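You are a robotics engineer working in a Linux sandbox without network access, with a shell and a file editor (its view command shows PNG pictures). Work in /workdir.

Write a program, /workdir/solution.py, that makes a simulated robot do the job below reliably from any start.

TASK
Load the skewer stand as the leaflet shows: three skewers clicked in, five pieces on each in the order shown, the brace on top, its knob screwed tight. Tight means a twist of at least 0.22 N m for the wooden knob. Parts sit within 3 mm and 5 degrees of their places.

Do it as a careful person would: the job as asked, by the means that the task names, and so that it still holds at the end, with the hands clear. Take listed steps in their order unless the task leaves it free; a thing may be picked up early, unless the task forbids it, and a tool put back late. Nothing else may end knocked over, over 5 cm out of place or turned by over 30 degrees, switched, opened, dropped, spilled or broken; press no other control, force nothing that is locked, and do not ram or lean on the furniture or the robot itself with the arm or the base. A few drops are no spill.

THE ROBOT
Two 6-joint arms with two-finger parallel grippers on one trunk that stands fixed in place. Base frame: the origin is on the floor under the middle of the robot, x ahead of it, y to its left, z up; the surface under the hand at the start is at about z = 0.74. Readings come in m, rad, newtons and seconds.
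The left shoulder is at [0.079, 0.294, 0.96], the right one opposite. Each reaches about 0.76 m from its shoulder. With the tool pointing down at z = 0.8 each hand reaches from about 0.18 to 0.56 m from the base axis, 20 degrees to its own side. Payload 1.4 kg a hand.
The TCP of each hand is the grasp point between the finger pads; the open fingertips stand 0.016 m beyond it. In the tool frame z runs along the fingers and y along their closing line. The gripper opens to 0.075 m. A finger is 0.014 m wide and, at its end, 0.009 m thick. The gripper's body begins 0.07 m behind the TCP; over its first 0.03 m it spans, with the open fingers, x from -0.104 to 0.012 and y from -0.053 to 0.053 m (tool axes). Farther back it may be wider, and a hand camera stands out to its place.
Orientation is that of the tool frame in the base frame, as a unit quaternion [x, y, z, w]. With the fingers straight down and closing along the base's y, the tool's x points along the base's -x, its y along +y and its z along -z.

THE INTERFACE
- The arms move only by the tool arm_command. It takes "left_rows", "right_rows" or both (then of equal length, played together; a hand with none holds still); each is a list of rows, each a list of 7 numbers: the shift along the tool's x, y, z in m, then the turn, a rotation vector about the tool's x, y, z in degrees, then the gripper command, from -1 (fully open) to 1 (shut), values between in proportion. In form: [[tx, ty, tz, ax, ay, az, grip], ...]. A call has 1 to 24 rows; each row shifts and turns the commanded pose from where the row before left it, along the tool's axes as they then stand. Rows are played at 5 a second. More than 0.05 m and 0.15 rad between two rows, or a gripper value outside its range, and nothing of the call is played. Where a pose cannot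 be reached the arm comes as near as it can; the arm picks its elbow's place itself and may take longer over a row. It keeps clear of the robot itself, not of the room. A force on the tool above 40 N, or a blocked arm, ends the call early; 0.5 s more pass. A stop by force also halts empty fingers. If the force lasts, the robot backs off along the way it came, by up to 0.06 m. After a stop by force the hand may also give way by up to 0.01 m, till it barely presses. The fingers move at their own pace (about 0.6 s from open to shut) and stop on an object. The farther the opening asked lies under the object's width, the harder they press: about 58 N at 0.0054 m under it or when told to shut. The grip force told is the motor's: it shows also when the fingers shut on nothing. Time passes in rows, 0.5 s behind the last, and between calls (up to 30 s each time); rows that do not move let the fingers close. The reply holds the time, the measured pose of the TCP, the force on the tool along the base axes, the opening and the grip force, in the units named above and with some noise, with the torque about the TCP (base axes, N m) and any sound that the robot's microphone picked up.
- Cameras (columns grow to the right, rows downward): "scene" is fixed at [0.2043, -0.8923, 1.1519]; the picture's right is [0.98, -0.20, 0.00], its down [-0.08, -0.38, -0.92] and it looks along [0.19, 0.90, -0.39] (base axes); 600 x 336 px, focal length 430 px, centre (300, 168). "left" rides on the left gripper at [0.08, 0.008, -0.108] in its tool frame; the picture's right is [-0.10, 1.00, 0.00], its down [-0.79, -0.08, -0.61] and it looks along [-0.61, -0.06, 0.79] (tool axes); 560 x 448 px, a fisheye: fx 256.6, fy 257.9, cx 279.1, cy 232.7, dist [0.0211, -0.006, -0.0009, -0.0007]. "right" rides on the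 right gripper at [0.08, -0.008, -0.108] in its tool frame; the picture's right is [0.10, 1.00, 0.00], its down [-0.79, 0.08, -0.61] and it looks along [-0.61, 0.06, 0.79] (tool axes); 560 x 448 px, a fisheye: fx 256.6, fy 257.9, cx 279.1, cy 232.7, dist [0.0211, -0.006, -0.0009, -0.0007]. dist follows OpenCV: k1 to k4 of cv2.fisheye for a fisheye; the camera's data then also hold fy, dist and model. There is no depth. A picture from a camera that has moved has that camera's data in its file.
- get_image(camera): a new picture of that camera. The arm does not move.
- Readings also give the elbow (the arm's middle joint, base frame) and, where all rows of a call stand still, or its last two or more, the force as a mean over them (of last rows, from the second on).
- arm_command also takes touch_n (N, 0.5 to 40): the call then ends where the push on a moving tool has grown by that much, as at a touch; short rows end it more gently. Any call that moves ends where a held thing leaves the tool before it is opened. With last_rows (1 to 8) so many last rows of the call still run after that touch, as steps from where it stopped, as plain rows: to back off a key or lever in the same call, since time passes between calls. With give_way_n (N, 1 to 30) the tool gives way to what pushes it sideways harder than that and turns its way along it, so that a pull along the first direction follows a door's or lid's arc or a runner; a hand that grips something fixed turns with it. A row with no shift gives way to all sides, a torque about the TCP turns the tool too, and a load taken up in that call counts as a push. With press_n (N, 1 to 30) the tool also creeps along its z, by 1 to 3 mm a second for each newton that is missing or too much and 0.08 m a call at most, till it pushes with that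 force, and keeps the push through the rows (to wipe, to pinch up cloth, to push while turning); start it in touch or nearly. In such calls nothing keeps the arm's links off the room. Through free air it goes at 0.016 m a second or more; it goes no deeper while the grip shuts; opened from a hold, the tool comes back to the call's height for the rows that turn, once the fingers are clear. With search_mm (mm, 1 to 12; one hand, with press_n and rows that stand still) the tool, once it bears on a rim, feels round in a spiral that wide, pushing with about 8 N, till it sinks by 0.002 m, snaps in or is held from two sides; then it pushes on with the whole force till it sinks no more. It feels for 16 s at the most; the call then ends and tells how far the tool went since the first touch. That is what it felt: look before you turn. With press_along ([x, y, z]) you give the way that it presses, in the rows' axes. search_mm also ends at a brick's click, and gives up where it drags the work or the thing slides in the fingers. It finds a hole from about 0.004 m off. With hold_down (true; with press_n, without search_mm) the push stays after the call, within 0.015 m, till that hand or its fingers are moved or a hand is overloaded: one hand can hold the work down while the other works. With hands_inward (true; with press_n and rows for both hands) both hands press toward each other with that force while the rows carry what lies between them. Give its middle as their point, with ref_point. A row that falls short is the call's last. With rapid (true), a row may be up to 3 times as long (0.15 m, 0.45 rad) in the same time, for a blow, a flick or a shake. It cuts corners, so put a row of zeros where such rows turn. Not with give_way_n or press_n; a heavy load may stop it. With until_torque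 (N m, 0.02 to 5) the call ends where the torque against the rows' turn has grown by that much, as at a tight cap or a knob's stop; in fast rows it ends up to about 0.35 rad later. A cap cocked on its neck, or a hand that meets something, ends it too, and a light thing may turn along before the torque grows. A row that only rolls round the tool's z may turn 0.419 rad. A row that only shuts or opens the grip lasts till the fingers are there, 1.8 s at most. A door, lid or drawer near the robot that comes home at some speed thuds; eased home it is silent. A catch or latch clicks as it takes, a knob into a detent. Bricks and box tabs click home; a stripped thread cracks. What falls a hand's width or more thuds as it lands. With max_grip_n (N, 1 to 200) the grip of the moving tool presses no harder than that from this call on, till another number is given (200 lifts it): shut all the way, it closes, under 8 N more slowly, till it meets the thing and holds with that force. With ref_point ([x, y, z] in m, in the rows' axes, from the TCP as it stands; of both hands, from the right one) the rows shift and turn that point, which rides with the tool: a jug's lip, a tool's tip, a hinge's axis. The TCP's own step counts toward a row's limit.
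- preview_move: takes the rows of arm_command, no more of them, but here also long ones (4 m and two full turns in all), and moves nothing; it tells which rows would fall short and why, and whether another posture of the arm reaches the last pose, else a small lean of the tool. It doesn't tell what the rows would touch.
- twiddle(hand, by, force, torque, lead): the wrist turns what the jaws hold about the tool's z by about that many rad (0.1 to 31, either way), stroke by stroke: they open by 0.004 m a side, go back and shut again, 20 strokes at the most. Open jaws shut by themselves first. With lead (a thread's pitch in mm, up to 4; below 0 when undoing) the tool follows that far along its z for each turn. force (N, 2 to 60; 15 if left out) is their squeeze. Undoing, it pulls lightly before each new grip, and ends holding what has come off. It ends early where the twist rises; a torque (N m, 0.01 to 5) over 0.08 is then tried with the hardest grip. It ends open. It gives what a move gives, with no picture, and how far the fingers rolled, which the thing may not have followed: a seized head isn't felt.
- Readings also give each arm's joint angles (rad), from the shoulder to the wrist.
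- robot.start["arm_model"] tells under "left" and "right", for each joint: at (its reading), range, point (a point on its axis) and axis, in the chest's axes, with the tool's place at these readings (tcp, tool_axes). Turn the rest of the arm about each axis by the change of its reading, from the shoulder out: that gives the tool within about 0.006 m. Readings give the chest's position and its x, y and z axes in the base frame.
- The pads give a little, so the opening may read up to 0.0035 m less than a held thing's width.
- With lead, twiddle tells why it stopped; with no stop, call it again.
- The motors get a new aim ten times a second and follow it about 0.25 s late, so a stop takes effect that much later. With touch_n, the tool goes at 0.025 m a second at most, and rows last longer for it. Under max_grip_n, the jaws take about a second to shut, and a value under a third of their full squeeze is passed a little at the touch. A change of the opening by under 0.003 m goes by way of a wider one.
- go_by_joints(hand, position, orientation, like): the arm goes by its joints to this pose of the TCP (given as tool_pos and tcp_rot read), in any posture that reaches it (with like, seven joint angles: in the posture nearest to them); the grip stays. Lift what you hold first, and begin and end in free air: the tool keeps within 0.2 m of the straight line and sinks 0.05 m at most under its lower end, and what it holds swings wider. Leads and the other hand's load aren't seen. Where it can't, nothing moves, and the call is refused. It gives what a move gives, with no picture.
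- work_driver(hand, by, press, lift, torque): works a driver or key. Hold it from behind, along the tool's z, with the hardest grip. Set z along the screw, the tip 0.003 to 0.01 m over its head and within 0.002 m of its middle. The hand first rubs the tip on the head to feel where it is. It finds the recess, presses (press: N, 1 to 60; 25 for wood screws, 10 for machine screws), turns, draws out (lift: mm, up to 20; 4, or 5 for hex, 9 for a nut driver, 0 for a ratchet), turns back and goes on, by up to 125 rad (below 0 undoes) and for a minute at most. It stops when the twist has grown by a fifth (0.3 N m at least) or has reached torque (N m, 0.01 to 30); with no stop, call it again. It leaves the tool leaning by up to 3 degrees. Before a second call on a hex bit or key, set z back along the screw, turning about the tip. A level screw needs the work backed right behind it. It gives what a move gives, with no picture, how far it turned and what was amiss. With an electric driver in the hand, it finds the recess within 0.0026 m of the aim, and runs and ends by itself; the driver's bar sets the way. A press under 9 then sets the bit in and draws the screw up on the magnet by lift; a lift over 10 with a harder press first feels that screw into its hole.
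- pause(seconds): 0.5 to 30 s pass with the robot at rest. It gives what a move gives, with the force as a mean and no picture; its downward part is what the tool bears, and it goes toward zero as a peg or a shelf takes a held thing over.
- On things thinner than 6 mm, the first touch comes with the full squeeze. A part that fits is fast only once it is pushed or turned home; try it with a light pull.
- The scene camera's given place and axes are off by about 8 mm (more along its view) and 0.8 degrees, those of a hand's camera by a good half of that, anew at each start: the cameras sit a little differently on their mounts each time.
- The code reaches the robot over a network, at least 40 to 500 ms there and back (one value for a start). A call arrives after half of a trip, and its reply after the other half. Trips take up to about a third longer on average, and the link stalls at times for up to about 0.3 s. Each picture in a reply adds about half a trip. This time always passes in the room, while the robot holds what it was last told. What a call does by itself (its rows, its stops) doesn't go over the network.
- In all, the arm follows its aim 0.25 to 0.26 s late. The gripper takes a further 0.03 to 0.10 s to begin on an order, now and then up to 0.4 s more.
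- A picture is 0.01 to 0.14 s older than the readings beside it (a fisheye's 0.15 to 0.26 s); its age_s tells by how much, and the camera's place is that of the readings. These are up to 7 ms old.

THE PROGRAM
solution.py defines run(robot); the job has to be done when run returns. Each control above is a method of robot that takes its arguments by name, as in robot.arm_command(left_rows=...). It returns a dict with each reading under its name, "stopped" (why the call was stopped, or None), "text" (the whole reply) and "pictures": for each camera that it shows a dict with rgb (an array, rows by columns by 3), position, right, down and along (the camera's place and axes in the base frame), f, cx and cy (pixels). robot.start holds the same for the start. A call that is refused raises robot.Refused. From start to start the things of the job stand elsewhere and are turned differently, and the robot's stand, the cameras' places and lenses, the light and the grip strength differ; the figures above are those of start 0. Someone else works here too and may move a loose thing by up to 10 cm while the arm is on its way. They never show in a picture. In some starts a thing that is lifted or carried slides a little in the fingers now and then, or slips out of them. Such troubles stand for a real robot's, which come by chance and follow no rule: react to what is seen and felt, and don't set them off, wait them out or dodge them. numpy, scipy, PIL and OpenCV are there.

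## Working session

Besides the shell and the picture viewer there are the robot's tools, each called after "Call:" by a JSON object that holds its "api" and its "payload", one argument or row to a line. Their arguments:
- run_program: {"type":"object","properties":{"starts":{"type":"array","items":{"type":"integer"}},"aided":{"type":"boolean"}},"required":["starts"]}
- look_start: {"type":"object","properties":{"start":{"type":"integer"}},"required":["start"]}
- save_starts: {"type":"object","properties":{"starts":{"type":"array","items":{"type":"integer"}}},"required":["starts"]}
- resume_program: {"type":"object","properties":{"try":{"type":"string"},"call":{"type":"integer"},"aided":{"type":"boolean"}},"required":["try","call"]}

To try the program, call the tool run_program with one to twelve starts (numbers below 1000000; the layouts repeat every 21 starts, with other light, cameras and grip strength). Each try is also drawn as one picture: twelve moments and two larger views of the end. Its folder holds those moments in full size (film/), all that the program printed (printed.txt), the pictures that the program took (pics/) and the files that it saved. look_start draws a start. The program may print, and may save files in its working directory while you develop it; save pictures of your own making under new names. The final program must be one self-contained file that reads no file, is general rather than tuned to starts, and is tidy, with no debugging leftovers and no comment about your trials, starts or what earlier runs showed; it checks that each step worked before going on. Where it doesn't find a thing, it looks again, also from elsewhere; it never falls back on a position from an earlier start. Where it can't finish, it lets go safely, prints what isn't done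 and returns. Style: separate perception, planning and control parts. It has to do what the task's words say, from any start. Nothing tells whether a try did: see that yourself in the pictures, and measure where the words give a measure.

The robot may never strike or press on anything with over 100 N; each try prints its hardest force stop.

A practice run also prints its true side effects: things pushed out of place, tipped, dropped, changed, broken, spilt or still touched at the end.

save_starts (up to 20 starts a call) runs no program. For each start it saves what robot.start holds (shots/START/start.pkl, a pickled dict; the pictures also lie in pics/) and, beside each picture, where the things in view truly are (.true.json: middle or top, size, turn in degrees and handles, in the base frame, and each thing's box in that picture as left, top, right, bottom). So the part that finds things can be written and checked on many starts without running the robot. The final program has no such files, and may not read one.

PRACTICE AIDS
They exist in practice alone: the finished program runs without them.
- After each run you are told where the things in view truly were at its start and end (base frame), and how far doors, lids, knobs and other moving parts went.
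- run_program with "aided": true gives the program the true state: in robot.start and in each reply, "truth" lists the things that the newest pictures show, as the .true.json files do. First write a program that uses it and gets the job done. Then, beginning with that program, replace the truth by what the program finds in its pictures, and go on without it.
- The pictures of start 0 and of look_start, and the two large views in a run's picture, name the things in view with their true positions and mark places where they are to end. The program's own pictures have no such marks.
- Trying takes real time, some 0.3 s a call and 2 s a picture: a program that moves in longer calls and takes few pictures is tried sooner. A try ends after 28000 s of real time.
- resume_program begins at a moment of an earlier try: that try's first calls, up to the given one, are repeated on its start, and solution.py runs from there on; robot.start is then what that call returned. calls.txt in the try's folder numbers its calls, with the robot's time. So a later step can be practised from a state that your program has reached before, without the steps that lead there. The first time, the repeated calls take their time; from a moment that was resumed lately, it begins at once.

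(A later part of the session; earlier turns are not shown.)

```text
    stroke [ 335.11 -149.26  207.25] F [2.4 0.7 1.4] M [-0.13  0.28  0.03]
    stroke [ 334.96 -148.65  206.75] F [2.  1.2 1.5] M [-0.14  0.33  0.08]
    stroke [ 335.54 -149.76  204.64] F [1.3 0.6 1.9] M [-0.08  0.08  0.07]
    stroke [ 335.29 -148.61  204.08] F [-0.2 -0.7 -0.3] M [ 0.07 -0.19  0.04]
    stroke [ 336.06 -149.79  204.58] F [ 0.5 -0.1  0.6] M [ 0.11 -0.26  0.08]
    stroke [ 335.48 -149.12  202.11] F [0.4 0.  0.9] M [ 0.16 -0.3   0.  ]
    stroke [ 335.48 -150.09  201.41] F [ 2.4  0.2 -0.8] M [ 0.03 -0.04  0.04]
    stroke [ 335.64 -149.06  202.31] F [4.3 0.6 1.6] M [-0.26  0.57  0.09]
    stroke [ 335.45 -148.49  200.57] F [ 0.5 -0.8  0.4] M [ 0.07 -0.14  0.05]
    stroke [ 335.57 -149.44  199.41] F [2.5 0.2 0.8] M [-0.12  0.26  0.08]
    > 663 stopped in row 13 (right hand): the torque grew by the amount asked; the commanded pose is now the measured on
    stroke [ 334.63 -148.94  199.6 ] F [0.8 0.9 0.5] M [-0.24  0.27 -0.07]
      twist 0.11 [-0.11  0.18  0.04] az 32.2
      twist 0.20 [-0.08  0.13  0.13] az 32.1
      twist 0.28 [-0.13  0.22  0.21] az 31.8
      twist 0.33 [-0.08  0.14  0.26] az 31.1
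      twist 0.36 [-0.09  0.1   0.29] az 30.6
      twist 0.36 [-0.09  0.09  0.29] az 29.6
      twist 0.38 [ 0.16 -0.21  0.31] az 29.2
      twist 0.48 [-0.14  0.3   0.41] az 28.1
The stand is loaded and its knob is tight.

start 505: the program ran to its end; ended at 1070 s after 640 calls; force stops 1, the hardest at 40 N; side effects: none; picture: runs/047_start505/film.png
truly, at the start (base frame, m): skewer stand middle [0.365, -0.12, 0.831], turned -90.0 degrees; three-armed brace middle [0.299, -0.398, 0.773], turned -84.0 degrees; red onion piece middle [0.234, 0.275, 0.749], turned 62.0 degrees; red onion piece middle [0.512, 0.293, 0.749], turned -119.0 degrees; red onion piece middle [0.389, 0.206, 0.759], turned -107.0 degrees; pork cube middle [0.369, 0.309, 0.753], turned -2.0 degrees; pork cube middle [0.51, -0.207, 0.753], turned -30.0 degrees; pork cube middle [0.456, 0.091, 0.763], turned 1.0 degrees; pickle chunk middle [0.316, 0.23, 0.759], turned -60.0 degrees; pickle chunk middle [0.399, 0.059, 0.759], turned -120.0 degrees; pickle chunk middle [0.319, 0.298, 0.749], turned 90.0 degrees; smoked sausage chunk middle [0.525, 0.083, 0.761], turned -82.0 degrees; smoked sausage chunk middle [0.509, 0.019, 0.751], turned -68.0 degrees; smoked sausage chunk middle [0.507, 0.211, 0.761], turned -64.0 degrees; pineapple chunk middle [0.418, 0.15, 0.76], turned -2.0 degrees; pineapple chunk middle [0.197, -0.065, 0.75], turned -64.0 degrees
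truly, at the end (base frame, m): skewer stand middle [0.365, -0.12, 0.831], turned -90.0 degrees; three-armed brace middle [0.349, -0.12, 0.902], turned -89.0 degrees; red onion piece middle [0.396, -0.065, 0.779], turned -46.0 degrees; red onion piece middle [0.302, -0.119, 0.779], turned -172.0 degrees; red onion piece middle [0.397, -0.175, 0.779], turned -144.0 degrees; pork cube middle [0.397, -0.063, 0.802], turned -32.0 degrees; pork cube middle [0.396, -0.175, 0.802], turned -90.0 degrees; pork cube middle [0.301, -0.119, 0.802], turned -14.0 degrees; pickle chunk middle [0.397, -0.065, 0.825], turned -68.0 degrees; pickle chunk middle [0.398, -0.175, 0.825], turned -174.0 degrees; pickle chunk middle [0.3, -0.12, 0.825], turned 12.0 degrees; smoked sausage chunk middle [0.301, -0.119, 0.846], turned -139.0 degrees; smoked sausage chunk middle [0.396, -0.176, 0.846], turned -108.0 degrees; smoked sausage chunk middle [0.396, -0.064, 0.846], turned -107.0 degrees; pineapple chunk middle [0.398, -0.064, 0.867], turned -46.0 degrees; pineapple chunk middle [0.397, -0.176, 0.867], turned -179.0 degrees
] gap 26.9
    stand [2.03 0.62 1.05] [ 0.14 -0.07  0.04] agree 0.73
    shows [ 0.7   0.25 -1.91] [-1.59 -0.27 -0.29] agree 0.67
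[546 840s] knob right [ 554.3  -426.98  765.34] to [ 359.67 -121.61  944.  ] cost 0.16 tilt 18 hold 18
    ways ['1: 0.83', '1: 0.83', '59: 0.75', '19: 0.72']
    examine [-3.08 -3.74  1.66] tilt 1 agree 0.83
    at [0.2  1.95 1.08] [-0.64  0.49  0.24] agree 0.81
    short [-0.37  1.37  0.52] [-1.4  0.   0.5]
    gap 33.1 held [-0.32  1.36  0.52]
    in hand [-0.65 -0.13  1.14] [ 1.1  -0.65 -5.18] agree 0.90
    stand [0.5  4.07 0.83] [ 0.36 -0.33  0.3 ] agree 0.65
    miss [2.51 2.88] height 19.9 lean 1.0
      aim [1.04 1.04] twist 0.0 height 8.1
      aim [-0.05  0.74] twist 0.0 height 8.2
    in hand [-0.18 -0.26  0.41] [-0.27  0.53  0.71] agree 0.85
    stand [0.92 3.71 1.08] [ 0.46 -0.29  0.17] agree 0.61
    miss [0.52 1.03] height 8.5 lean 0.6
      aim [0.52 1.03] twist 0.0 height 8.5
      aim [0.41 0.17] twist 0.0 height 8.6
    dipped 4.0 off [-0.58 -0.03] F [ 0.2 -0.4 -0.6]
    thread: below mouth 4.0 then 5.9 [-1.  -1.2 -1.4]
    stand [-0.74 -0.19  1.56] [0.1  0.26 0.3 ] agree 0.65
    shows 0.7715123
    stand [2.11 6.53 1.63] [ 1.03 -0.45  0.02] agree 0.47
[567] tighten right angle 3.49 tilt 0 [ 360.19 -118.74  945.59]
    stroke [ 360.78 -120.15  208.14] F [2.6 1.1 2.9] M [-0.31  0.7   0.03]
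    stroke [ 360.62 -119.51  205.9 ] F [3.7 1.1 1.1] M [-0.24  0.59  0.02]
    stroke [ 359.86 -119.29  205.03] F [4.2 1.7 2.4] M [-0.19  0.59  0.04]
    stroke [ 360.51 -118.97  204.49] F [0.5 1.  0.9] M [ 0.01 -0.01  0.05]
    stroke [ 360.77 -119.24  203.46] F [2.5 1.7 0.9] M [-0.12  0.28  0.03]
    stroke [ 360.01 -119.35  203.79] F [ 1.8  0.8 -0.2] M [-0.17  0.21  0.04]
    stroke [ 360.57 -119.1   203.25] F [2.5 1.8 0.5] M [-0.19  0.4   0.06]
    stroke [ 360.86 -119.6   202.14] F [2.6 1.9 1.6] M [-0.19  0.45  0.03]
    stroke [ 360.38 -119.98  201.47] F [3.  1.  1.1] M [-0.16  0.49  0.07]
    stroke [ 360.3  -119.62  200.42] F [2.2 0.8 1.7] M [-0.16  0.34  0.04]
    > 630 stopped in row 13 (right hand): the torque grew by the amount asked; the commanded pose is now the measured on
    stroke [ 359.93 -122.66  199.8 ] F [-0.2  1.1  0. ] M [-0.1  -0.1  -0.06]
      twist 0.13 [-0.07 -0.05  0.07] az 144.5
      twist 0.24 [ 0.03 -0.03  0.18] az 144.3
      twist 0.28 [0.02 0.02 0.22] az 144.1
      twist 0.38 [0.08 0.13 0.32] az 144.0
      twist 0.46 [0.09 0.11 0.4 ] az 143.3
The stand is loaded and its knob is tight.

start 506: the program ran to its end; ended at 984 s after 536 calls; force stops 0; side effects: none; picture: runs/047_start506/film.png
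truly, at the start (base frame, m): skewer stand middle [0.465, -0.07, 0.831], turned -90.0 degrees; three-armed brace middle [0.414, -0.33, 0.773], turned -90.0 degrees; red onion piece middle [0.539, 0.168, 0.759], turned 172.0 degrees; red onion piece middle [0.675, 0.209, 0.749], turned -91.0 degrees; red onion piece middle [0.354, 0.199, 0.759], turned -78.0 degrees; pork cube middle [0.496, 0.32, 0.759], turned -80.0 degrees; pork cube middle [0.629, -0.029, 0.753], turned -73.0 degrees; pork cube middle [0.302, 0.321, 0.753], turned -137.0 degrees; pickle chunk middle [0.514, 0.365, 0.749], turned -169.0 degrees; pickle chunk middle [0.627, 0.084, 0.755], turned 114.0 degrees; pickle chunk middle [0.444, 0.234, 0.759], turned 174.0 degrees; smoked sausage chunk middle [0.563, 0.075, 0.751], turned 170.0 degrees; smoked sausage chunk middle [0.653, 0.347, 0.751], turned -121.0 degrees; smoked sausage chunk middle [0.515, 0.222, 0.761], turned -173.0 degrees; pineapple chunk middle [0.296, 0.266, 0.75], turned -153.0 degrees; pineapple chunk middle [0.325, 0.029, 0.75], turned -27.0 degrees
truly, at the end (base frame, m): skewer stand middle [0.465, -0.07, 0.831], turned -90.0 degrees; three-armed brace middle [0.448, -0.07, 0.902], turned -89.0 degrees; red onion piece middle [0.4, -0.07, 0.779], turned -180.0 degrees; red onion piece middle [0.498, -0.016, 0.779], turned -112.0 degrees; red onion piece middle [0.497, -0.125, 0.779], turned -118.0 degrees; pork cube middle [0.401, -0.07, 0.802], turned 153.0 degrees; pork cube middle [0.498, -0.126, 0.802], turned -105.0 degrees; pork cube middle [0.498, -0.015, 0.802], turned -118.0 degrees; pickle chunk middle [0.401, -0.069, 0.825], turned 156.0 degrees; pickle chunk middle [0.496, -0.014, 0.825], turned 107.0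 degrees; pickle chunk middle [0.498, -0.125, 0.825], turned 144.0 degrees; smoked sausage chunk middle [0.496, -0.125, 0.846], turned -155.0 degrees; smoked sausage chunk middle [0.498, -0.014, 0.846], turned -159.0 degrees; smoked sausage chunk middle [0.402, -0.07, 0.846], turned 164.0 degrees; pineapple chunk middle [0.401, -0.071, 0.867], turned -135.0 degrees; pineapple chunk middle [0.497, -0.126, 0.867], turned -74.0 degrees
.88] agree 0.79
    short [0.57 0.63 0.09] [-1.   0.3  0.6]
    gap 33.4 held [0.56 0.63 0.1 ]
    in hand [-0.72  0.75  0.98] [-0.19 -0.73  0.26] agree 0.81
    stand [-0.17  3.28  2.27] [ 0.22 -0.08  0.09] agree 0.53
    miss [1.97 0.93] height 22.2 lean 1.0
      aim [1.39 1.8 ] twist 0.0 height 6.3
      aim [-0.04  0.99] twist 0.0 height 6.6
    in hand [-0.26  0.59  0.31] [-0.25 -0.06  0.46] agree 0.82
    stand [0.57 3.13 2.09] [ 0.22 -0.2   0.04] agree 0.52
    miss [0.46 1.89] height 7.2 lean 0.6
      aim [0.46 1.89] twist 0.0 height 7.2
      aim [-1.2   1.06] twist 0.0 height 7.5
      aim [0.99 0.96] twist 0.0 height 7.3
      aim [ 0.12 -0.54] twist 0.0 height 7.6
    dipped 4.9 off [ 0.53 -0.29] F [-0.2 -0.1  0.7]
    thread: below mouth 4.9 then 4.9 [-0.3  0.2  0.5]
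    stand [-0.49  4.39  2.57] [0.73 0.1  0.52] agree 0.63
    shows 0.83085304
    stand [3.5  2.21 3.31] [ 0.52 -0.3  -0.22] agree 0.50
[467] tighten right angle 2.44 tilt 15 [472.92 -79.79 947.3 ]
    stroke [467.29 -74.91 204.92] F [-2.9 -3.5 -0.5] M [ 0.68 -0.46  0.  ]
    stroke [467.34 -75.21 210.51] F [-4.1 -3.1  0.3] M [ 0.51 -0.4   0.03]
    stroke [467.37 -74.96 209.71] F [-3.9 -2.7  1.1] M [ 0.46 -0.37 -0.02]
    stroke [467.03 -75.42 207.4 ] F [-1.5 -1.4 -0.1] M [ 0.26 -0.16  0.  ]
    stroke [466.56 -75.15 205.62] F [-2.  -2.2  0. ] M [ 0.76 -0.6   0.01]
    stroke [466.96 -74.86 206.25] F [-3.2 -2.3 -1.3] M [ 0.38 -0.17  0.03]
    stroke [466.46 -74.24 207.08] F [-3.7 -3.7 -0.3] M [ 0.5  -0.38  0.02]
    stroke [466.23 -74.5  205.62] F [-2.9 -1.8 -0.4] M [ 0.38 -0.22  0.  ]
    stroke [466.73 -75.59 206.18] F [-3.  -1.4  0.9] M [ 0.2  -0.05  0.05]
    stroke [466.56 -74.2  203.49] F [-2.3 -2.7 -2.1] M [ 0.43 -0.18  0.  ]
    stroke [466.85 -75.48 204.27] F [-3.6 -3.8  0.2] M [ 0.68 -0.49  0.04]
    stroke [466.9  -75.23 202.16] F [-3.1 -3.1  0.7] M [ 0.45 -0.31  0.05]
    stroke [466.09 -74.56 202.63] F [-4.8 -3.2  0.2] M [ 0.7  -0.56  0.01]
    stroke [466.29 -74.12 201.89] F [-2.6 -2.5 -0.6] M [ 0.57 -0.35  0.02]
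    > 526 stopped in row 18 (right hand): the torque grew by the amount asked; the commanded pose is now the measured on
    stroke [463.93 -77.29 202.1 ] F [0.4 0.5 0.3] M [ 0.12 -0.05 -0.05]
      twist 0.08 [0.1  0.   0.03] az 79.4
      twist 0.13 [ 0.16 -0.06  0.08] az 79.4
      twist 0.25 [ 0.18 -0.01  0.2 ] az 79.2
      twist 0.38 [ 0.18 -0.03  0.33] az 78.9
      twist 0.40 [ 0.14 -0.01  0.35] az 78.2
The stand is loaded and its knob is tight.

start 507: the program ran to its end; ended at 1008 s after 524 calls; force stops 0; side effects: none; picture: runs/047_start507/film.png
truly, at the start (base frame, m): skewer stand middle [0.367, -0.116, 0.831], turned -92.0 degrees; three-armed brace middle [0.3, -0.397, 0.773], turned -86.0 degrees; red onion piece middle [0.444, 0.145, 0.759], turned 35.0 degrees; red onion piece middle [0.474, 0.288, 0.749], turned -108.0 degrees; red onion piece middle [0.391, 0.287, 0.749], turned -77.0 degrees; pork cube middle [0.267, 0.205, 0.763], turned -73.0 degrees; pork cube middle [0.511, -0.198, 0.753], turned 149.0 degrees; pork cube middle [0.382, 0.084, 0.763], turned -87.0 degrees; pickle chunk middle [0.555, 0.218, 0.754], turned 98.0 degrees; pickle chunk middle [0.541, 0.293, 0.749], turned 163.0 degrees; pickle chunk middle [0.41, 0.034, 0.755], turned 8.0 degrees; smoked sausage chunk middle [0.192, 0.158, 0.751], turned 0.0 degrees; smoked sausage chunk middle [0.331, 0.246, 0.761], turned 95.0 degrees; smoked sausage chunk middle [0.528, -0.092, 0.751], turned 50.0 degrees; pineapple chunk middle [0.383, 0.205, 0.76], turned -10.0 degrees; pineapple chunk middle [0.48, 0.211, 0.76], turned 45.0 degrees
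truly, at the end (base frame, m): skewer stand middle [0.366, -0.116, 0.831], turned -92.0 degrees; three-armed brace middle [0.35, -0.115, 0.902], turned -92.0 degrees; red onion piece middle [0.396, -0.173, 0.779], turned 21.0 degrees; red onion piece middle [0.401, -0.062, 0.779], turned -151.0 degrees; red onion piece middle [0.302, -0.114, 0.779], turned -43.0 degrees; pork cube middle [0.301, -0.114, 0.802], turned -18.0 degrees; pork cube middle [0.396, -0.172, 0.802], turned 73.0 degrees; pork cube middle [0.399, -0.062, 0.802], turned -46.0 degrees; pickle chunk middle [0.303, -0.114, 0.825], turned 33.0 degrees; pickle chunk middle [0.399, -0.061, 0.825], turned 146.0 degrees; pickle chunk middle [0.396, -0.172, 0.825], turned 163.0 degrees; smoked sausage chunk middle [0.4, -0.062, 0.846], turned 78.0 degrees; smoked sausage chunk middle [0.303, -0.113, 0.846], turned 37.0 degrees; smoked sausage chunk middle [0.396, -0.172, 0.846], turned 26.0 degrees; pineapple chunk middle [0.4, -0.062, 0.867], turned -48.0 degrees; pineapple chunk middle [0.303, -0.113, 0.867], turned 29.0 degrees
.8  -402.03  766.08] to [ 356.57 -122.64  944.  ] cost 0.17 tilt 18 hold 18
    ways ['1: 0.85', '1: 0.85', '1: 0.84', '65: 0.69']
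    examine [-3.19 -1.61  0.92] tilt 1 agree 0.85
    at [ 1.11 -0.35  1.05] [-0.01 -0.59  1.2 ] agree 0.86
    short [ 0.75 -0.44  0.61] [ 0.  -0.2 -0.6]
    gap 32.7 held [ 0.73 -0.44  0.62]
    in hand [-0.23  0.2   0.45] [-0.18 -0.19 -0.82] agree 0.90
    stand [-2.9   3.23 -0.65] [ 0.33  0.1  -0.53] agree 0.75
    miss [0.61 3.85] height 21.9 lean 0.3
      aim [ 0.41 -0.07] twist 0.0 height 9.0
    in hand [ 0.15  0.22 -0.18] [ -0.15 -25.45   1.54] agree 0.87
    stand [-2.61  3.13 -0.78] [ 0.34  0.11 -0.57] agree 0.73
    miss [0.93 0.71] height 9.6 lean 0.8
      aim [0.93 0.71] twist 0.0 height 9.6
      aim [-0.57  0.58] twist 0.0 height 9.7
      aim [0.02 0.12] twist 0.0 height 9.7
    dipped 5.3 off [ 0.36 -1.17] F [-1.4 -1.6 -0.4]
    thread: below mouth 5.3 then 4.0 [-0.2  0.2 -0.1]
    pulled 1.1 [ -0.7  -1.7 -12. ]
    stand [ 1.52 -1.71  0.83] [-0.37 -0.5  -0.11] agree 0.66
    shows 0.6607013
    stand [-1.85  3.08  0.29] [ 0.57  0.17 -0.32] agree 0.52
[448] tighten right angle 3.32 tilt 0 [ 355.32 -121.6   944.28]
    stroke [ 356.29 -121.05  207.34] F [1.6 1.1 2.6] M [-0.22  0.18  0.08]
    stroke [ 355.52 -121.38  205.8 ] F [1.5 0.7 1. ] M [-0.26  0.36  0.06]
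    stroke [ 355.86 -121.45  205.04] F [3.5 1.5 1.7] M [-0.36  0.58  0.08]
    stroke [ 356.77 -121.99  204.53] F [ 2.   1.2 -0.5] M [-0.07  0.06  0.07]
    stroke [ 356.07 -121.17  204.58] F [ 1.5  1.  -0.1] M [-0.17 -0.02  0.07]
    stroke [ 356.62 -122.06  203.74] F [2.  0.3 0.7] M [-0.11  0.14  0.06]
    stroke [ 355.61 -120.86  202.47] F [1.6 1.3 0.2] M [-0.1   0.01  0.06]
    stroke [ 356.03 -121.94  202.2 ] F [ 1.6  0.4 -0.4] M [-0.01  0.07  0.04]
    stroke [ 355.89 -121.21  201.63] F [ 4.1  2.1 -0.5] M [-0.35  0.53  0.05]
    stroke [ 356.21 -122.02  200.75] F [3.3 1.8 3.6] M [-0.4   0.57  0.04]
    > 512 stopped in row 12 (right hand): the torque grew by the amount asked; the commanded pose is now the measured on
    stroke [ 354.48 -121.57  200.27] F [ 0.3  0.7 -0.3] M [-0.39  0.29 -0.06]
      twist 0.14 [-0.2   0.15  0.08] az 50.3
      twist 0.27 [-0.28  0.2   0.21] az 50.3
      twist 0.27 [-0.28  0.21  0.21] az 49.9
      twist 0.31 [-0.08  0.04  0.25] az 49.6
      twist 0.37 [ 0.05 -0.03  0.31] az 48.9
      twist 0.35 [ 0.09 -0.06  0.29] az 48.3
      twist 0.42 [ 0.14 -0.09  0.36] az 47.7
The stand is loaded and its knob is tight.

start 508: the program ran to its end; ended at 1154 s after 597 calls; force stops 0; side effects: none; picture: runs/047_start508/film.png
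truly, at the start (base frame, m): skewer stand middle [0.456, -0.114, 0.831], turned -91.0 degrees; three-armed brace middle [0.389, -0.391, 0.773], turned -94.0 degrees; red onion piece middle [0.522, 0.084, 0.759], turned -129.0 degrees; red onion piece middle [0.67, 0.163, 0.749], turned -50.0 degrees; red onion piece middle [0.354, 0.149, 0.759], turned -78.0 degrees; pork cube middle [0.427, 0.19, 0.763], turned 21.0 degrees; pork cube middle [0.626, 0.057, 0.763], turned 149.0 degrees; pork cube middle [0.618, -0.035, 0.753], turned -10.0 degrees; pickle chunk middle [0.609, 0.297, 0.749], turned 51.0 degrees; pickle chunk middle [0.297, -0.028, 0.749], turned 134.0 degrees; pickle chunk middle [0.411, 0.31, 0.749], turned -41.0 degrees; smoked sausage chunk middle [0.48, 0.203, 0.761], turned 110.0 degrees; smoked sausage chunk middle [0.292, 0.146, 0.751], turned -83.0 degrees; smoked sausage chunk middle [0.342, 0.286, 0.751], turned -18.0 degrees; pineapple chunk middle [0.47, 0.281, 0.75], turned 31.0 degrees; pineapple chunk middle [0.325, 0.2, 0.76], turned -5.0 degrees
truly, at the end (base frame, m): skewer stand middle [0.456, -0.114, 0.831], turned -91.0 degrees; three-armed brace middle [0.44, -0.114, 0.902], turned -91.0 degrees; red onion piece middle [0.487, -0.17, 0.779], turned -137.0 degrees; red onion piece middle [0.49, -0.059, 0.779], turned -100.0 degrees; red onion piece middle [0.392, -0.113, 0.779], turned -151.0 degrees; pork cube middle [0.392, -0.113, 0.802], turned -79.0 degrees; pork cube middle [0.49, -0.058, 0.802], turned 150.0 degrees; pork cube middle [0.486, -0.171, 0.802], turned -62.0 degrees; pickle chunk middle [0.49, -0.059, 0.825], turned 25.0 degrees; pickle chunk middle [0.487, -0.17, 0.825], turned 102.0 degrees; pickle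 chunk middle [0.392, -0.113, 0.825], turned -114.0 degrees; smoked sausage chunk middle [0.49, -0.059, 0.846], turned 89.0 degrees; smoked sausage chunk middle [0.488, -0.17, 0.846], turned -100.0 degrees; smoked sausage chunk middle [0.393, -0.111, 0.846], turned -11.0 degrees; pineapple chunk middle [0.491, -0.06, 0.867], turned 57.0 degrees; pineapple chunk middle [0.486, -0.171, 0.867], turned -78.0 degrees
s [1.57 8.86] height 28.4 lean 2.6
      aim [-1.11 -2.16] twist 0.0 height 7.8
      aim [0.33 0.11] twist 0.0 height 7.8
    in hand [-0.59  0.72  1.64] [-0.08  2.25  2.73] agree 0.74
    stand [-0.32  2.71  1.19] [-0.09 -0.15  0.1 ] agree 0.54
    miss [ 0.1  -3.76] height 3.5 lean 4.9
      aim [ 0.28 -0.46] twist 0.0 height 5.2
    in hand [ 0.41  0.6  -0.73] [-1.06  1.34 -0.68] agree 0.66
    stand [0.43 1.14 1.92] [-0.05 -0.16  0.22] agree 0.50
    miss [ 1.02 -0.27] height 5.8 lean 1.0
      aim [ 1.02 -0.27] twist 0.0 height 5.8
      aim [ 0.91 -1.43] twist 0.0 height 5.0
      aim [ 0.3  -0.62] twist 0.0 height 4.8
      aim [ 0.3  -0.62] twist 0.0 height 4.8
      aim [-0.38 -0.1 ] twist 0.0 height 4.7
    dipped 2.0 off [-0.05  0.76] F [-0.6  0.2 -0.3]
    thread: below mouth 2.0 then 4.1 [-1.3 -1.2 -0.8]
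    pulled 1.4 [ 0.  -1.1 -5.6]
    stand [1.27 2.55 2.54] [ 0.5  -0.06 -0.03] agree 0.50
    shows 0.64178234
    stand [2.2  0.8  1.67] [ 0.07 -0.27 -0.42] agree 0.54
[506] tighten right angle 2.62 tilt 10 [ 459.92 -113.52  945.67]
    stroke [ 456.51 -110.64  206.14] F [-2.7 -1.5 -0.6] M [ 0.3  -0.43  0.07]
    stroke [ 455.55 -110.22  206.6 ] F [-5.  -3.9  0.2] M [ 0.55 -0.62  0.02]
    stroke [ 455.52 -110.33  205.43] F [-5.8 -1.6  0. ] M [ 0.45 -0.44  0.01]
    stroke [ 455.06 -108.88  205.43] F [-2.5 -1.6  0.8] M [ 0.38 -0.45 -0.01]
    stroke [ 454.65 -109.34  205.67] F [-4.  -1.7 -0.1] M [ 0.4  -0.5  -0.01]
    stroke [ 454.94 -109.65  203.62] F [-3.  -0.9 -0.3] M [ 0.45 -0.51  0.06]
    stroke [ 455.77 -110.15  204.44] F [-3.8 -2.1  0.1] M [ 0.41 -0.43  0.1 ]
    stroke [ 455.19 -109.42  203.52] F [-4.  -2.   0.3] M [ 0.57 -0.67  0.01]
    stroke [ 454.85 -109.    202.33] F [-2.5 -1.5 -0.1] M [ 0.55 -0.61  0.05]
    stroke [ 454.53 -109.18  201.74] F [-3.9 -1.9 -2.3] M [ 0.46 -0.46  0.04]
    stroke [ 454.8  -109.55  201.86] F [-4.4 -1.3  0.1] M [ 0.39 -0.48  0.05]
    stroke [ 455.77 -109.5   204.56] F [-4.  -0.7 -0.7] M [ 0.44 -0.56  0.  ]
    stroke [ 455.15 -109.74  203.14] F [-2.5 -0.5  0. ] M [ 0.2  -0.17  0.01]
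    > 588 stopped in row 9 (right hand): the torque grew by the amount asked; the commanded pose is now the measured one
    stroke [ 453.37 -110.85  203.34] F [ 0.3  0.  -0.1] M [ 0.07 -0.05 -0.08]
      twist 0.14 [ 0.07 -0.04  0.06] az 62.7
      twist 0.26 [ 0.04 -0.04  0.18] az 62.6
      twist 0.36 [ 0.07 -0.01  0.28] az 62.4
      twist 0.46 [ 0.07 -0.01  0.38] az 62.0
The stand is loaded and its knob is tight.

start 509: the program ran to its end; ended at 1330 s after 705 calls; force stops 0; side effects: none; picture: runs/047_start509/film.png
truly, at the start (base frame, m): skewer stand middle [0.351, -0.114, 0.831], turned -91.0 degrees; three-armed brace middle [0.312, -0.355, 0.773], turned -103.0 degrees; red onion piece middle [0.316, 0.085, 0.759], turned -91.0 degrees; red onion piece middle [0.377, 0.191, 0.759], turned -176.0 degrees; red onion piece middle [0.322, 0.214, 0.759], turned 71.0 degrees; pork cube middle [0.433, 0.302, 0.753], turned 133.0 degrees; pork cube middle [0.593, 0.157, 0.753], turned -154.0 degrees; pork cube middle [0.345, 0.287, 0.753], turned -137.0 degrees; pickle chunk middle [0.606, 0.221, 0.749], turned -155.0 degrees; pickle chunk middle [0.518, -0.061, 0.749], turned -20.0 degrees; pickle chunk middle [0.284, 0.299, 0.749], turned 160.0 degrees; smoked sausage chunk middle [0.568, 0.279, 0.751], turned 171.0 degrees; smoked sausage chunk middle [0.231, 0.272, 0.756], turned -92.0 degrees; smoked sausage chunk middle [0.527, 0.031, 0.757], turned -143.0 degrees; pineapple chunk middle [0.459, 0.221, 0.76], turned -133.0 degrees; pineapple chunk middle [0.197, 0.2, 0.75], turned -43.0 degrees
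truly, at the end (base frame, m): skewer stand middle [0.351, -0.114, 0.831], turned -91.0 degrees; three-armed brace middle [0.334, -0.114, 0.902], turned -90.0 degrees; red onion piece middle [0.382, -0.17, 0.779], turned -160.0 degrees; red onion piece middle [0.382, -0.059, 0.779], turned 98.0 degrees; red onion piece middle [0.287, -0.112, 0.779], turned 98.0 degrees; pork cube middle [0.287, -0.113, 0.802], turned 76.0 degrees; pork cube middle [0.384, -0.058, 0.802], turned 149.0 degrees; pork cube middle [0.383, -0.171, 0.802], turned -149.0 degrees; pickle chunk middle [0.384, -0.058, 0.825], turned 179.0 degrees; pickle chunk middle [0.383, -0.17, 0.825], turned -48.0 degrees; pickle chunk middle [0.286, -0.112, 0.825], turned 23.0 degrees; smoked sausage chunk middle [0.287, -0.112, 0.846], turned 109.0 degrees; smoked sausage chunk middle [0.384, -0.06, 0.846], turned -39.0 degrees; smoked sausage chunk middle [0.382, -0.17, 0.846], turned -159.0 degrees; pineapple chunk middle [0.381, -0.17, 0.867], turned -167.0 degrees; pineapple chunk middle [0.383, -0.06, 0.867], turned -14.0 degrees
'29: 0.41']
    examine [-0.6  -1.33  0.25] tilt 104 agree 0.74
Setback with the knob: it lies otherwise than it seemed
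[643 1178s] knob left [353.93 169.36 768.12] to [275.64 218.47 768.08] cost 4.65 tilt 38 hold -38
    ways ['100: 0.74', '72: 0.40', '177: 0.25', '159: 0.29']
    examine [-0.13 -3.14 -0.05] tilt 100 agree 0.74
    at [ 0.4   1.58 -1.01] [-0.16  0.25  1.25] agree 0.74
    short [ 0.99 -1.31  7.89] [-1.7 -3.6  6.9]
    > 652 stopped in row 3 (left hand): the force on the tool changed by as much as was asked; the commanded pose now li
    at [ 0.5  -0.34  1.06] [-0.02 -0.28 -0.77] agree 0.73
    short [0.15 1.08 4.49] [-1.5 -2.1  3.6]
    gap 32.9 held [-2.33  0.88  3.4 ]
    in hand [-1.22  0.12  1.72] [-1.88  0.92  3.16] agree 0.68
    set down [ 0.81 -0.71 -1.23]
[666 1230s] knob right [273.19 219.48 769.01] to [278.27 158.27 777.  ] cost 0.96 tilt 30 hold -40
    ways ['68: 0.67', '67: 0.75', '10: 0.74', '8: 0.72']
    examine [0.23 6.1  1.06] tilt 67 agree 0.75
Setback with the knob: it lies otherwise than it seemed
[670 1249s] knob left [273.42 225.58 770.06] to [489.51 227.55 778.18] cost 5.88 tilt 21 hold 64
    ways ['67: 0.30', '74: 0.35', '174: 0.44', '164: 0.46']
    examine [ -2.69  -3.28 -13.66] tilt 164 agree 0.46
Setback with the knob: it lies otherwise than it seemed
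[674 1269s] knob left [270.73 222.29 756.4 ] to [423.34 149.48 768.08] cost 2.86 tilt 30 hold 30
    ways ['176: 0.26', '81: 0.52', '176: 0.27', '160: 0.16']
    examine [ 0.97 -6.23 11.99] tilt 81 agree 0.52
Setback with the knob: it lies otherwise than it seemed
[676 1276s] knob right [271.7  216.06 768.39] to [278.27 158.27 777.  ] cost 2.81 tilt 41 hold -40
    gone knob [271.7  216.06 768.39]
Setback with the knob: it isn't where it was
Setback with the knob: it isn't to be seen
    follow stand [ 0.43 -0.13  0.  ] [0.44, 0.31, 0.32, 0.34, 0.44, 0.44, 0.44, 0.34, 0.33, 0.33, 0.31]
    new knob [271.64 216.97 767.61] tilt 81 score 0.58 4
search 705 12 {'skewer': 0, 'onion': 0, 'pork': 0, 'pickle': 0, 'sausage': 0, 'pineapple': 0, 'brace': 0, 'knob': 1}
Traceback (most recent call last):
  File "solution.py", line 2613, in run
    job.work()
    ~~~~~~~~^^
  File "solution.py", line 2196, in work
    self.load_stand()
    ~~~~~~~~~~~~~~~^^
  File "solution.py", line 2204, in load_stand
    raise Setback(f"no headway with the {kind.name}")
<run_path>.Setback: no headway with the knob
Giving up: no headway with the knob
Not done: 1 x knob, tightening the knob

start 510: the program ran to its end; ended at 979 s after 543 calls; force stops 0; side effects: none; picture: runs/047_start510/film.png
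truly, at the start (base frame, m): skewer stand middle [0.415, -0.12, 0.831], turned -90.0 degrees; three-armed brace middle [0.333, -0.378, 0.773], turned -92.0 degrees; red onion piece middle [0.366, 0.085, 0.759], turned -91.0 degrees; red onion piece middle [0.656, 0.132, 0.749], turned -78.0 degrees; red onion piece middle [0.31, 0.294, 0.749], turned 93.0 degrees; pork cube middle [0.379, 0.247, 0.763], turned -65.0 degrees; pork cube middle [0.578, 0.071, 0.763], turned 146.0 degrees; pork cube middle [0.639, 0.203, 0.753], turned 40.0 degrees; pickle chunk middle [0.479, 0.119, 0.759], turned -18.0 degrees; pickle chunk middle [0.574, -0.014, 0.749], turned 22.0 degrees; pickle chunk middle [0.548, 0.218, 0.759], turned -2.0 degrees; smoked sausage chunk middle [0.467, 0.272, 0.751], turned 139.0 degrees; smoked sausage chunk middle [0.455, 0.021, 0.751], turned 71.0 degrees; smoked sausage chunk middle [0.508, 0.029, 0.751], turned -68.0 degrees; pineapple chunk middle [0.541, 0.292, 0.75], turned -72.0 degrees; pineapple chunk middle [0.58, 0.165, 0.76], turned 27.0 degrees
truly, at the end (base frame, m): skewer stand middle [0.415, -0.12, 0.831], turned -90.0 degrees; three-armed brace middle [0.399, -0.121, 0.902], turned -90.0 degrees; red onion piece middle [0.447, -0.176, 0.779], turned -166.0 degrees; red onion piece middle [0.447, -0.064, 0.779], turned -163.0 degrees; red onion piece middle [0.351, -0.119, 0.779], turned 128.0 degrees; pork cube middle [0.448, -0.175, 0.802], turned -61.0 degrees; pork cube middle [0.351, -0.119, 0.802], turned 163.0 degrees; pork cube middle [0.447, -0.065, 0.802], turned 45.0 degrees; pickle chunk middle [0.447, -0.176, 0.825], turned -36.0 degrees; pickle chunk middle [0.448, -0.065, 0.825], turned 23.0 degrees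; pickle chunk middle [0.351, -0.119, 0.825], turned -71.0 degrees; smoked sausage chunk middle [0.351, -0.119, 0.846], turned 158.0 degrees; smoked sausage chunk middle [0.447, -0.065, 0.846], turned 74.0 degrees; smoked sausage chunk middle [0.446, -0.176, 0.846], turned -127.0 degrees; pineapple chunk middle [0.352, -0.119, 0.867], turned -62.0 degrees; pineapple chunk middle [0.448, -0.064, 0.867], turned -46.0 degrees
] gap 26.8
    stand [0.07 0.45 1.54] [ 0.07 -0.06  0.56] agree 0.81
    shows [ 0.75  0.18 -1.3 ] [-0.5  -0.47 -0.18] agree 0.66
[446 735s] knob right [ 425.2  -472.21  776.92] to [ 400.67 -122.18  944.  ] cost 0.13 tilt 10 hold 10
    ways ['3: 0.85', '3: 0.85', '60: 0.74', '20: 0.59']
    examine [-5.2  -4.42  0.08] tilt 3 agree 0.85
    at [0.57 0.13 0.57] [-0.72  0.55 -0.09] agree 0.82
    short [-2.72  0.11  0.52] [-0.1  0.5  0.7]
    gap 32.7 held [ 0.77 -0.55 -0.28]
    in hand [-0.49 -0.45  0.46] [-0.23 25.47 -1.59] agree 0.93
    stand [-0.15  1.44  0.68] [0.34 0.02 0.26] agree 0.89
    miss [-0.79  0.6 ] height 23.3 lean 1.0
      aim [-0.12  1.76] twist 0.0 height 6.2
      aim [0.92 0.05] twist 0.0 height 6.2
    in hand [-0.45 -0.44  0.38] [-0.43 -0.4   0.27] agree 0.85
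    stand [0.52 2.25 0.18] [ 0.48 -0.05  0.3 ] agree 0.87
    miss [1.54 0.48] height 6.8 lean 0.2
      aim [1.54 0.48] twist 0.0 height 6.8
      aim [0.21 0.56] twist 0.0 height 6.8
    dipped 4.7 off [-0.22 -0.57] F [-1.6 -0.4 -1.2]
    thread: below mouth 4.7 then 4.5 [1.5 1.  1.7]
    stand [-3.36 -0.9   0.74] [-0.03  0.67  0.41] agree 0.79
    shows 0.94451076
    stand [0.38 5.71 0.9 ] [1.16 0.01 0.17] agree 0.53
[470] tighten right angle 3.49 tilt 0 [ 401.09 -120.58  944.86]
    stroke [ 401.52 -121.62  207.88] F [ 1.9  0.4 -0.2] M [-0.1   0.09  0.06]
    stroke [ 400.9  -120.69  206.92] F [1.9 1.7 0.7] M [-0.16  0.31  0.04]
    stroke [ 401.4  -121.31  206.24] F [1.8 0.8 2. ] M [-0.12  0.26  0.  ]
    stroke [ 401.09 -121.08  205.07] F [1.1 1.1 1. ] M [-0.06  0.1   0.01]
    stroke [ 400.65 -121.06  203.89] F [2.1 1.9 0.8] M [-0.07  0.19  0.07]
    stroke [ 401.08 -120.9   202.63] F [3.5 2.5 1.3] M [-0.25  0.5   0.04]
    stroke [ 401.25 -120.84  202.09] F [1.7 1.2 0.6] M [-0.11  0.32  0.08]
    stroke [ 401.09 -120.08  202.05] F [1.3 1.7 1.3] M [-0.07  0.24  0.04]
    stroke [ 400.97 -120.66  201.17] F [3.2 1.7 0.6] M [-0.2   0.4   0.07]
    stroke [ 400.96 -120.95  200.87] F [2.  1.7 1.2] M [-0.11  0.17  0.09]
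    > 533 stopped in row 13 (right hand): the torque grew by the amount asked; the commanded pose is now the measured on
    stroke [ 400.61 -123.9   200.53] F [0.  1.9 2.5] M [-0.16 -0.19 -0.08]
      twist 0.10 [-0.09 -0.16  0.02] az 144.0
      twist 0.24 [-0.04 -0.12  0.16] az 143.9
      twist 0.26 [-0.01 -0.05  0.18] az 143.7
      twist 0.34 [0.02 0.03 0.26] az 143.4
      twist 0.43 [0.09 0.11 0.35] az 143.2
The stand is loaded and its knob is tight.

start 511: the program ran to its end; ended at 1121 s after 622 calls; force stops 0; side effects: none; picture: runs/047_start511/film.png
truly, at the start (base frame, m): skewer stand middle [0.421, -0.121, 0.831], turned -90.0 degrees; three-armed brace middle [0.418, -0.525, 0.751], turned -10.0 degrees; red onion piece middle [0.247, 0.058, 0.749], turned 78.0 degrees; red onion piece middle [0.566, 0.167, 0.759], turned -105.0 degrees; red onion piece middle [0.535, 0.289, 0.749], turned -139.0 degrees; pork cube middle [0.473, 0.102, 0.763], turned -150.0 degrees; pork cube middle [0.573, 0.072, 0.763], turned -86.0 degrees; pork cube middle [0.504, 0.226, 0.763], turned -179.0 degrees; pickle chunk middle [0.516, 0.03, 0.754], turned 50.0 degrees; pickle chunk middle [0.245, 0.288, 0.749], turned 129.0 degrees; pickle chunk middle [0.344, 0.276, 0.749], turned 39.0 degrees; smoked sausage chunk middle [0.563, -0.159, 0.751], turned 86.0 degrees; smoked sausage chunk middle [0.301, 0.186, 0.761], turned 87.0 degrees; smoked sausage chunk middle [0.656, 0.13, 0.751], turned 11.0 degrees; pineapple chunk middle [0.451, 0.304, 0.75], turned -44.0 degrees; pineapple chunk middle [0.577, 0.003, 0.75], turned 44.0 degrees
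truly, at the end (base frame, m): skewer stand middle [0.421, -0.121, 0.831], turned -90.0 degrees; three-armed brace middle [0.429, -0.136, 0.902], turned 30.0 degrees; red onion piece middle [0.453, -0.176, 0.779], turned 108.0 degrees; red onion piece middle [0.453, -0.065, 0.779], turned -120.0 degrees; red onion piece middle [0.358, -0.121, 0.779], turned -115.0 degrees; pork cube middle [0.455, -0.176, 0.802], turned -150.0 degrees; pork cube middle [0.453, -0.065, 0.802], turned -121.0 degrees; pork cube middle [0.358, -0.121, 0.802], turned 151.0 degrees; pickle chunk middle [0.454, -0.065, 0.825], turned 65.0 degrees; pickle chunk middle [0.453, -0.177, 0.825], turned 82.0 degrees; pickle chunk middle [0.357, -0.122, 0.825], turned 47.0 degrees; smoked sausage chunk middle [0.453, -0.177, 0.846], turned 79.0 degrees; smoked sausage chunk middle [0.358, -0.122, 0.846], turned 46.0 degrees; smoked sausage chunk middle [0.454, -0.066, 0.846], turned 6.0 degrees; pineapple chunk middle [0.452, -0.177, 0.867], turned -45.0 degrees; pineapple chunk middle [0.454, -0.066, 0.867], turned 43.0 degrees
height 23.1 lean 2.0
      aim [1.44 0.92] twist 0.0 height 2.7
      aim [-0.2   2.03] twist 0.0 height 3.8
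      aim [-0.36  1.32] twist 0.0 height 3.8
      aim [ 0.39 -0.07] twist 0.0 height 3.9
    in hand [-0.94  0.36  1.24] [-0.06 10.34  0.54] agree 0.82
    stand [1.17 1.43 0.29] [ 0.46 -0.23 -0.21] agree 0.72
    miss [ 0.52 -2.08] height 3.9 lean 1.2
      aim [ 0.52 -2.08] twist 0.0 height 3.9
      aim [-0.16  2.41] twist 0.0 height 4.2
      aim [-0.4   0.53] twist 0.0 height 4.4
      aim [0.27 0.83] twist 0.0 height 3.5
      aim [ 0.71 -0.11] twist 0.0 height 2.8
      aim [0.27 0.83] twist 0.0 height 3.5
    dipped 0.1 off [-0.79 -1.06] F [-1.7 -1.1  1.9]
    thread: below mouth 0.1 then 5.2 [-0.5 -0.9 -0.1]
    stand [-0.15 -2.56  0.8 ] [-0.1  -0.09  0.48] agree 0.69
    shows 0.73873603
    stand [-0.62  3.02  0.54] [ 0.62  0.06 -0.46] agree 0.58
[525] tighten right angle 2.62 tilt 15 [ 436.54 -118.57  944.53]
    stroke [ 434.3  -116.9   207.69] F [ 0.2 -0.3  0.7] M [-0.2   0.18  0.07]
    stroke [ 435.15 -117.38  207.98] F [-0.1 -1.3  0. ] M [-0.06 -0.07  0.06]
    stroke [ 434.65 -117.18  206.13] F [0.2 0.4 0.4] M [-0.24  0.28  0.06]
    stroke [ 434.33 -116.58  207.9 ] F [ 0.4 -0.3  0.3] M [-0.26  0.32  0.05]
    stroke [ 434.85 -117.    207.11] F [-1.  -1.7 -0.6] M [-0.04 -0.09  0.03]
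    stroke [ 434.14 -116.37  204.92] F [-1.3 -0.7 -0.1] M [-0.01  0.02  0.01]
    stroke [ 434.69 -117.59  204.62] F [-1.9 -2.4 -0.1] M [ 0.2  -0.28  0.04]
    stroke [ 434.45 -117.46  205.86] F [ 0.7 -0.3  1.3] M [-0.4   0.43  0.06]
    stroke [ 434.09 -116.46  205.16] F [-0.5  0.1 -0.5] M [-0.29  0.39  0.07]
    stroke [ 434.09 -116.21  203.84] F [-1.9 -1.4 -0.2] M [ 0.13 -0.08  0.02]
    stroke [ 433.67 -116.26  202.78] F [1.7 1.  0.7] M [-0.46  0.53  0.03]
    stroke [ 434.01 -116.15  203.59] F [-1.2 -0.1 -0.6] M [-0.17  0.15  0.04]
    stroke [ 433.43 -116.05  203.62] F [ 0.  -0.5  1.6] M [-0.34  0.38  0.03]
    stroke [ 433.1  -115.47  201.88] F [-1.1 -1.1  0.9] M [-0.12  0.16  0.18]
    > 612 stopped in row 3 (right hand): the torque grew by the amount asked; the commanded pose is now the measured one
    stroke [ 437.21 -124.05  201.63] F [ 0.  -0.8  0.5] M [-0.05  0.53 -0.09]
      twist 0.15 [-0.09  0.41  0.06] az -175.6
      twist 0.19 [-0.02  0.29  0.1 ] az -175.7
      twist 0.33 [0.03 0.17 0.24] az -175.9
      twist 0.41 [0.05 0.   0.32] az -176.2
      twist 0.48 [ 0.06 -0.14  0.39] az -176.8
The stand is loaded and its knob is tight.
```

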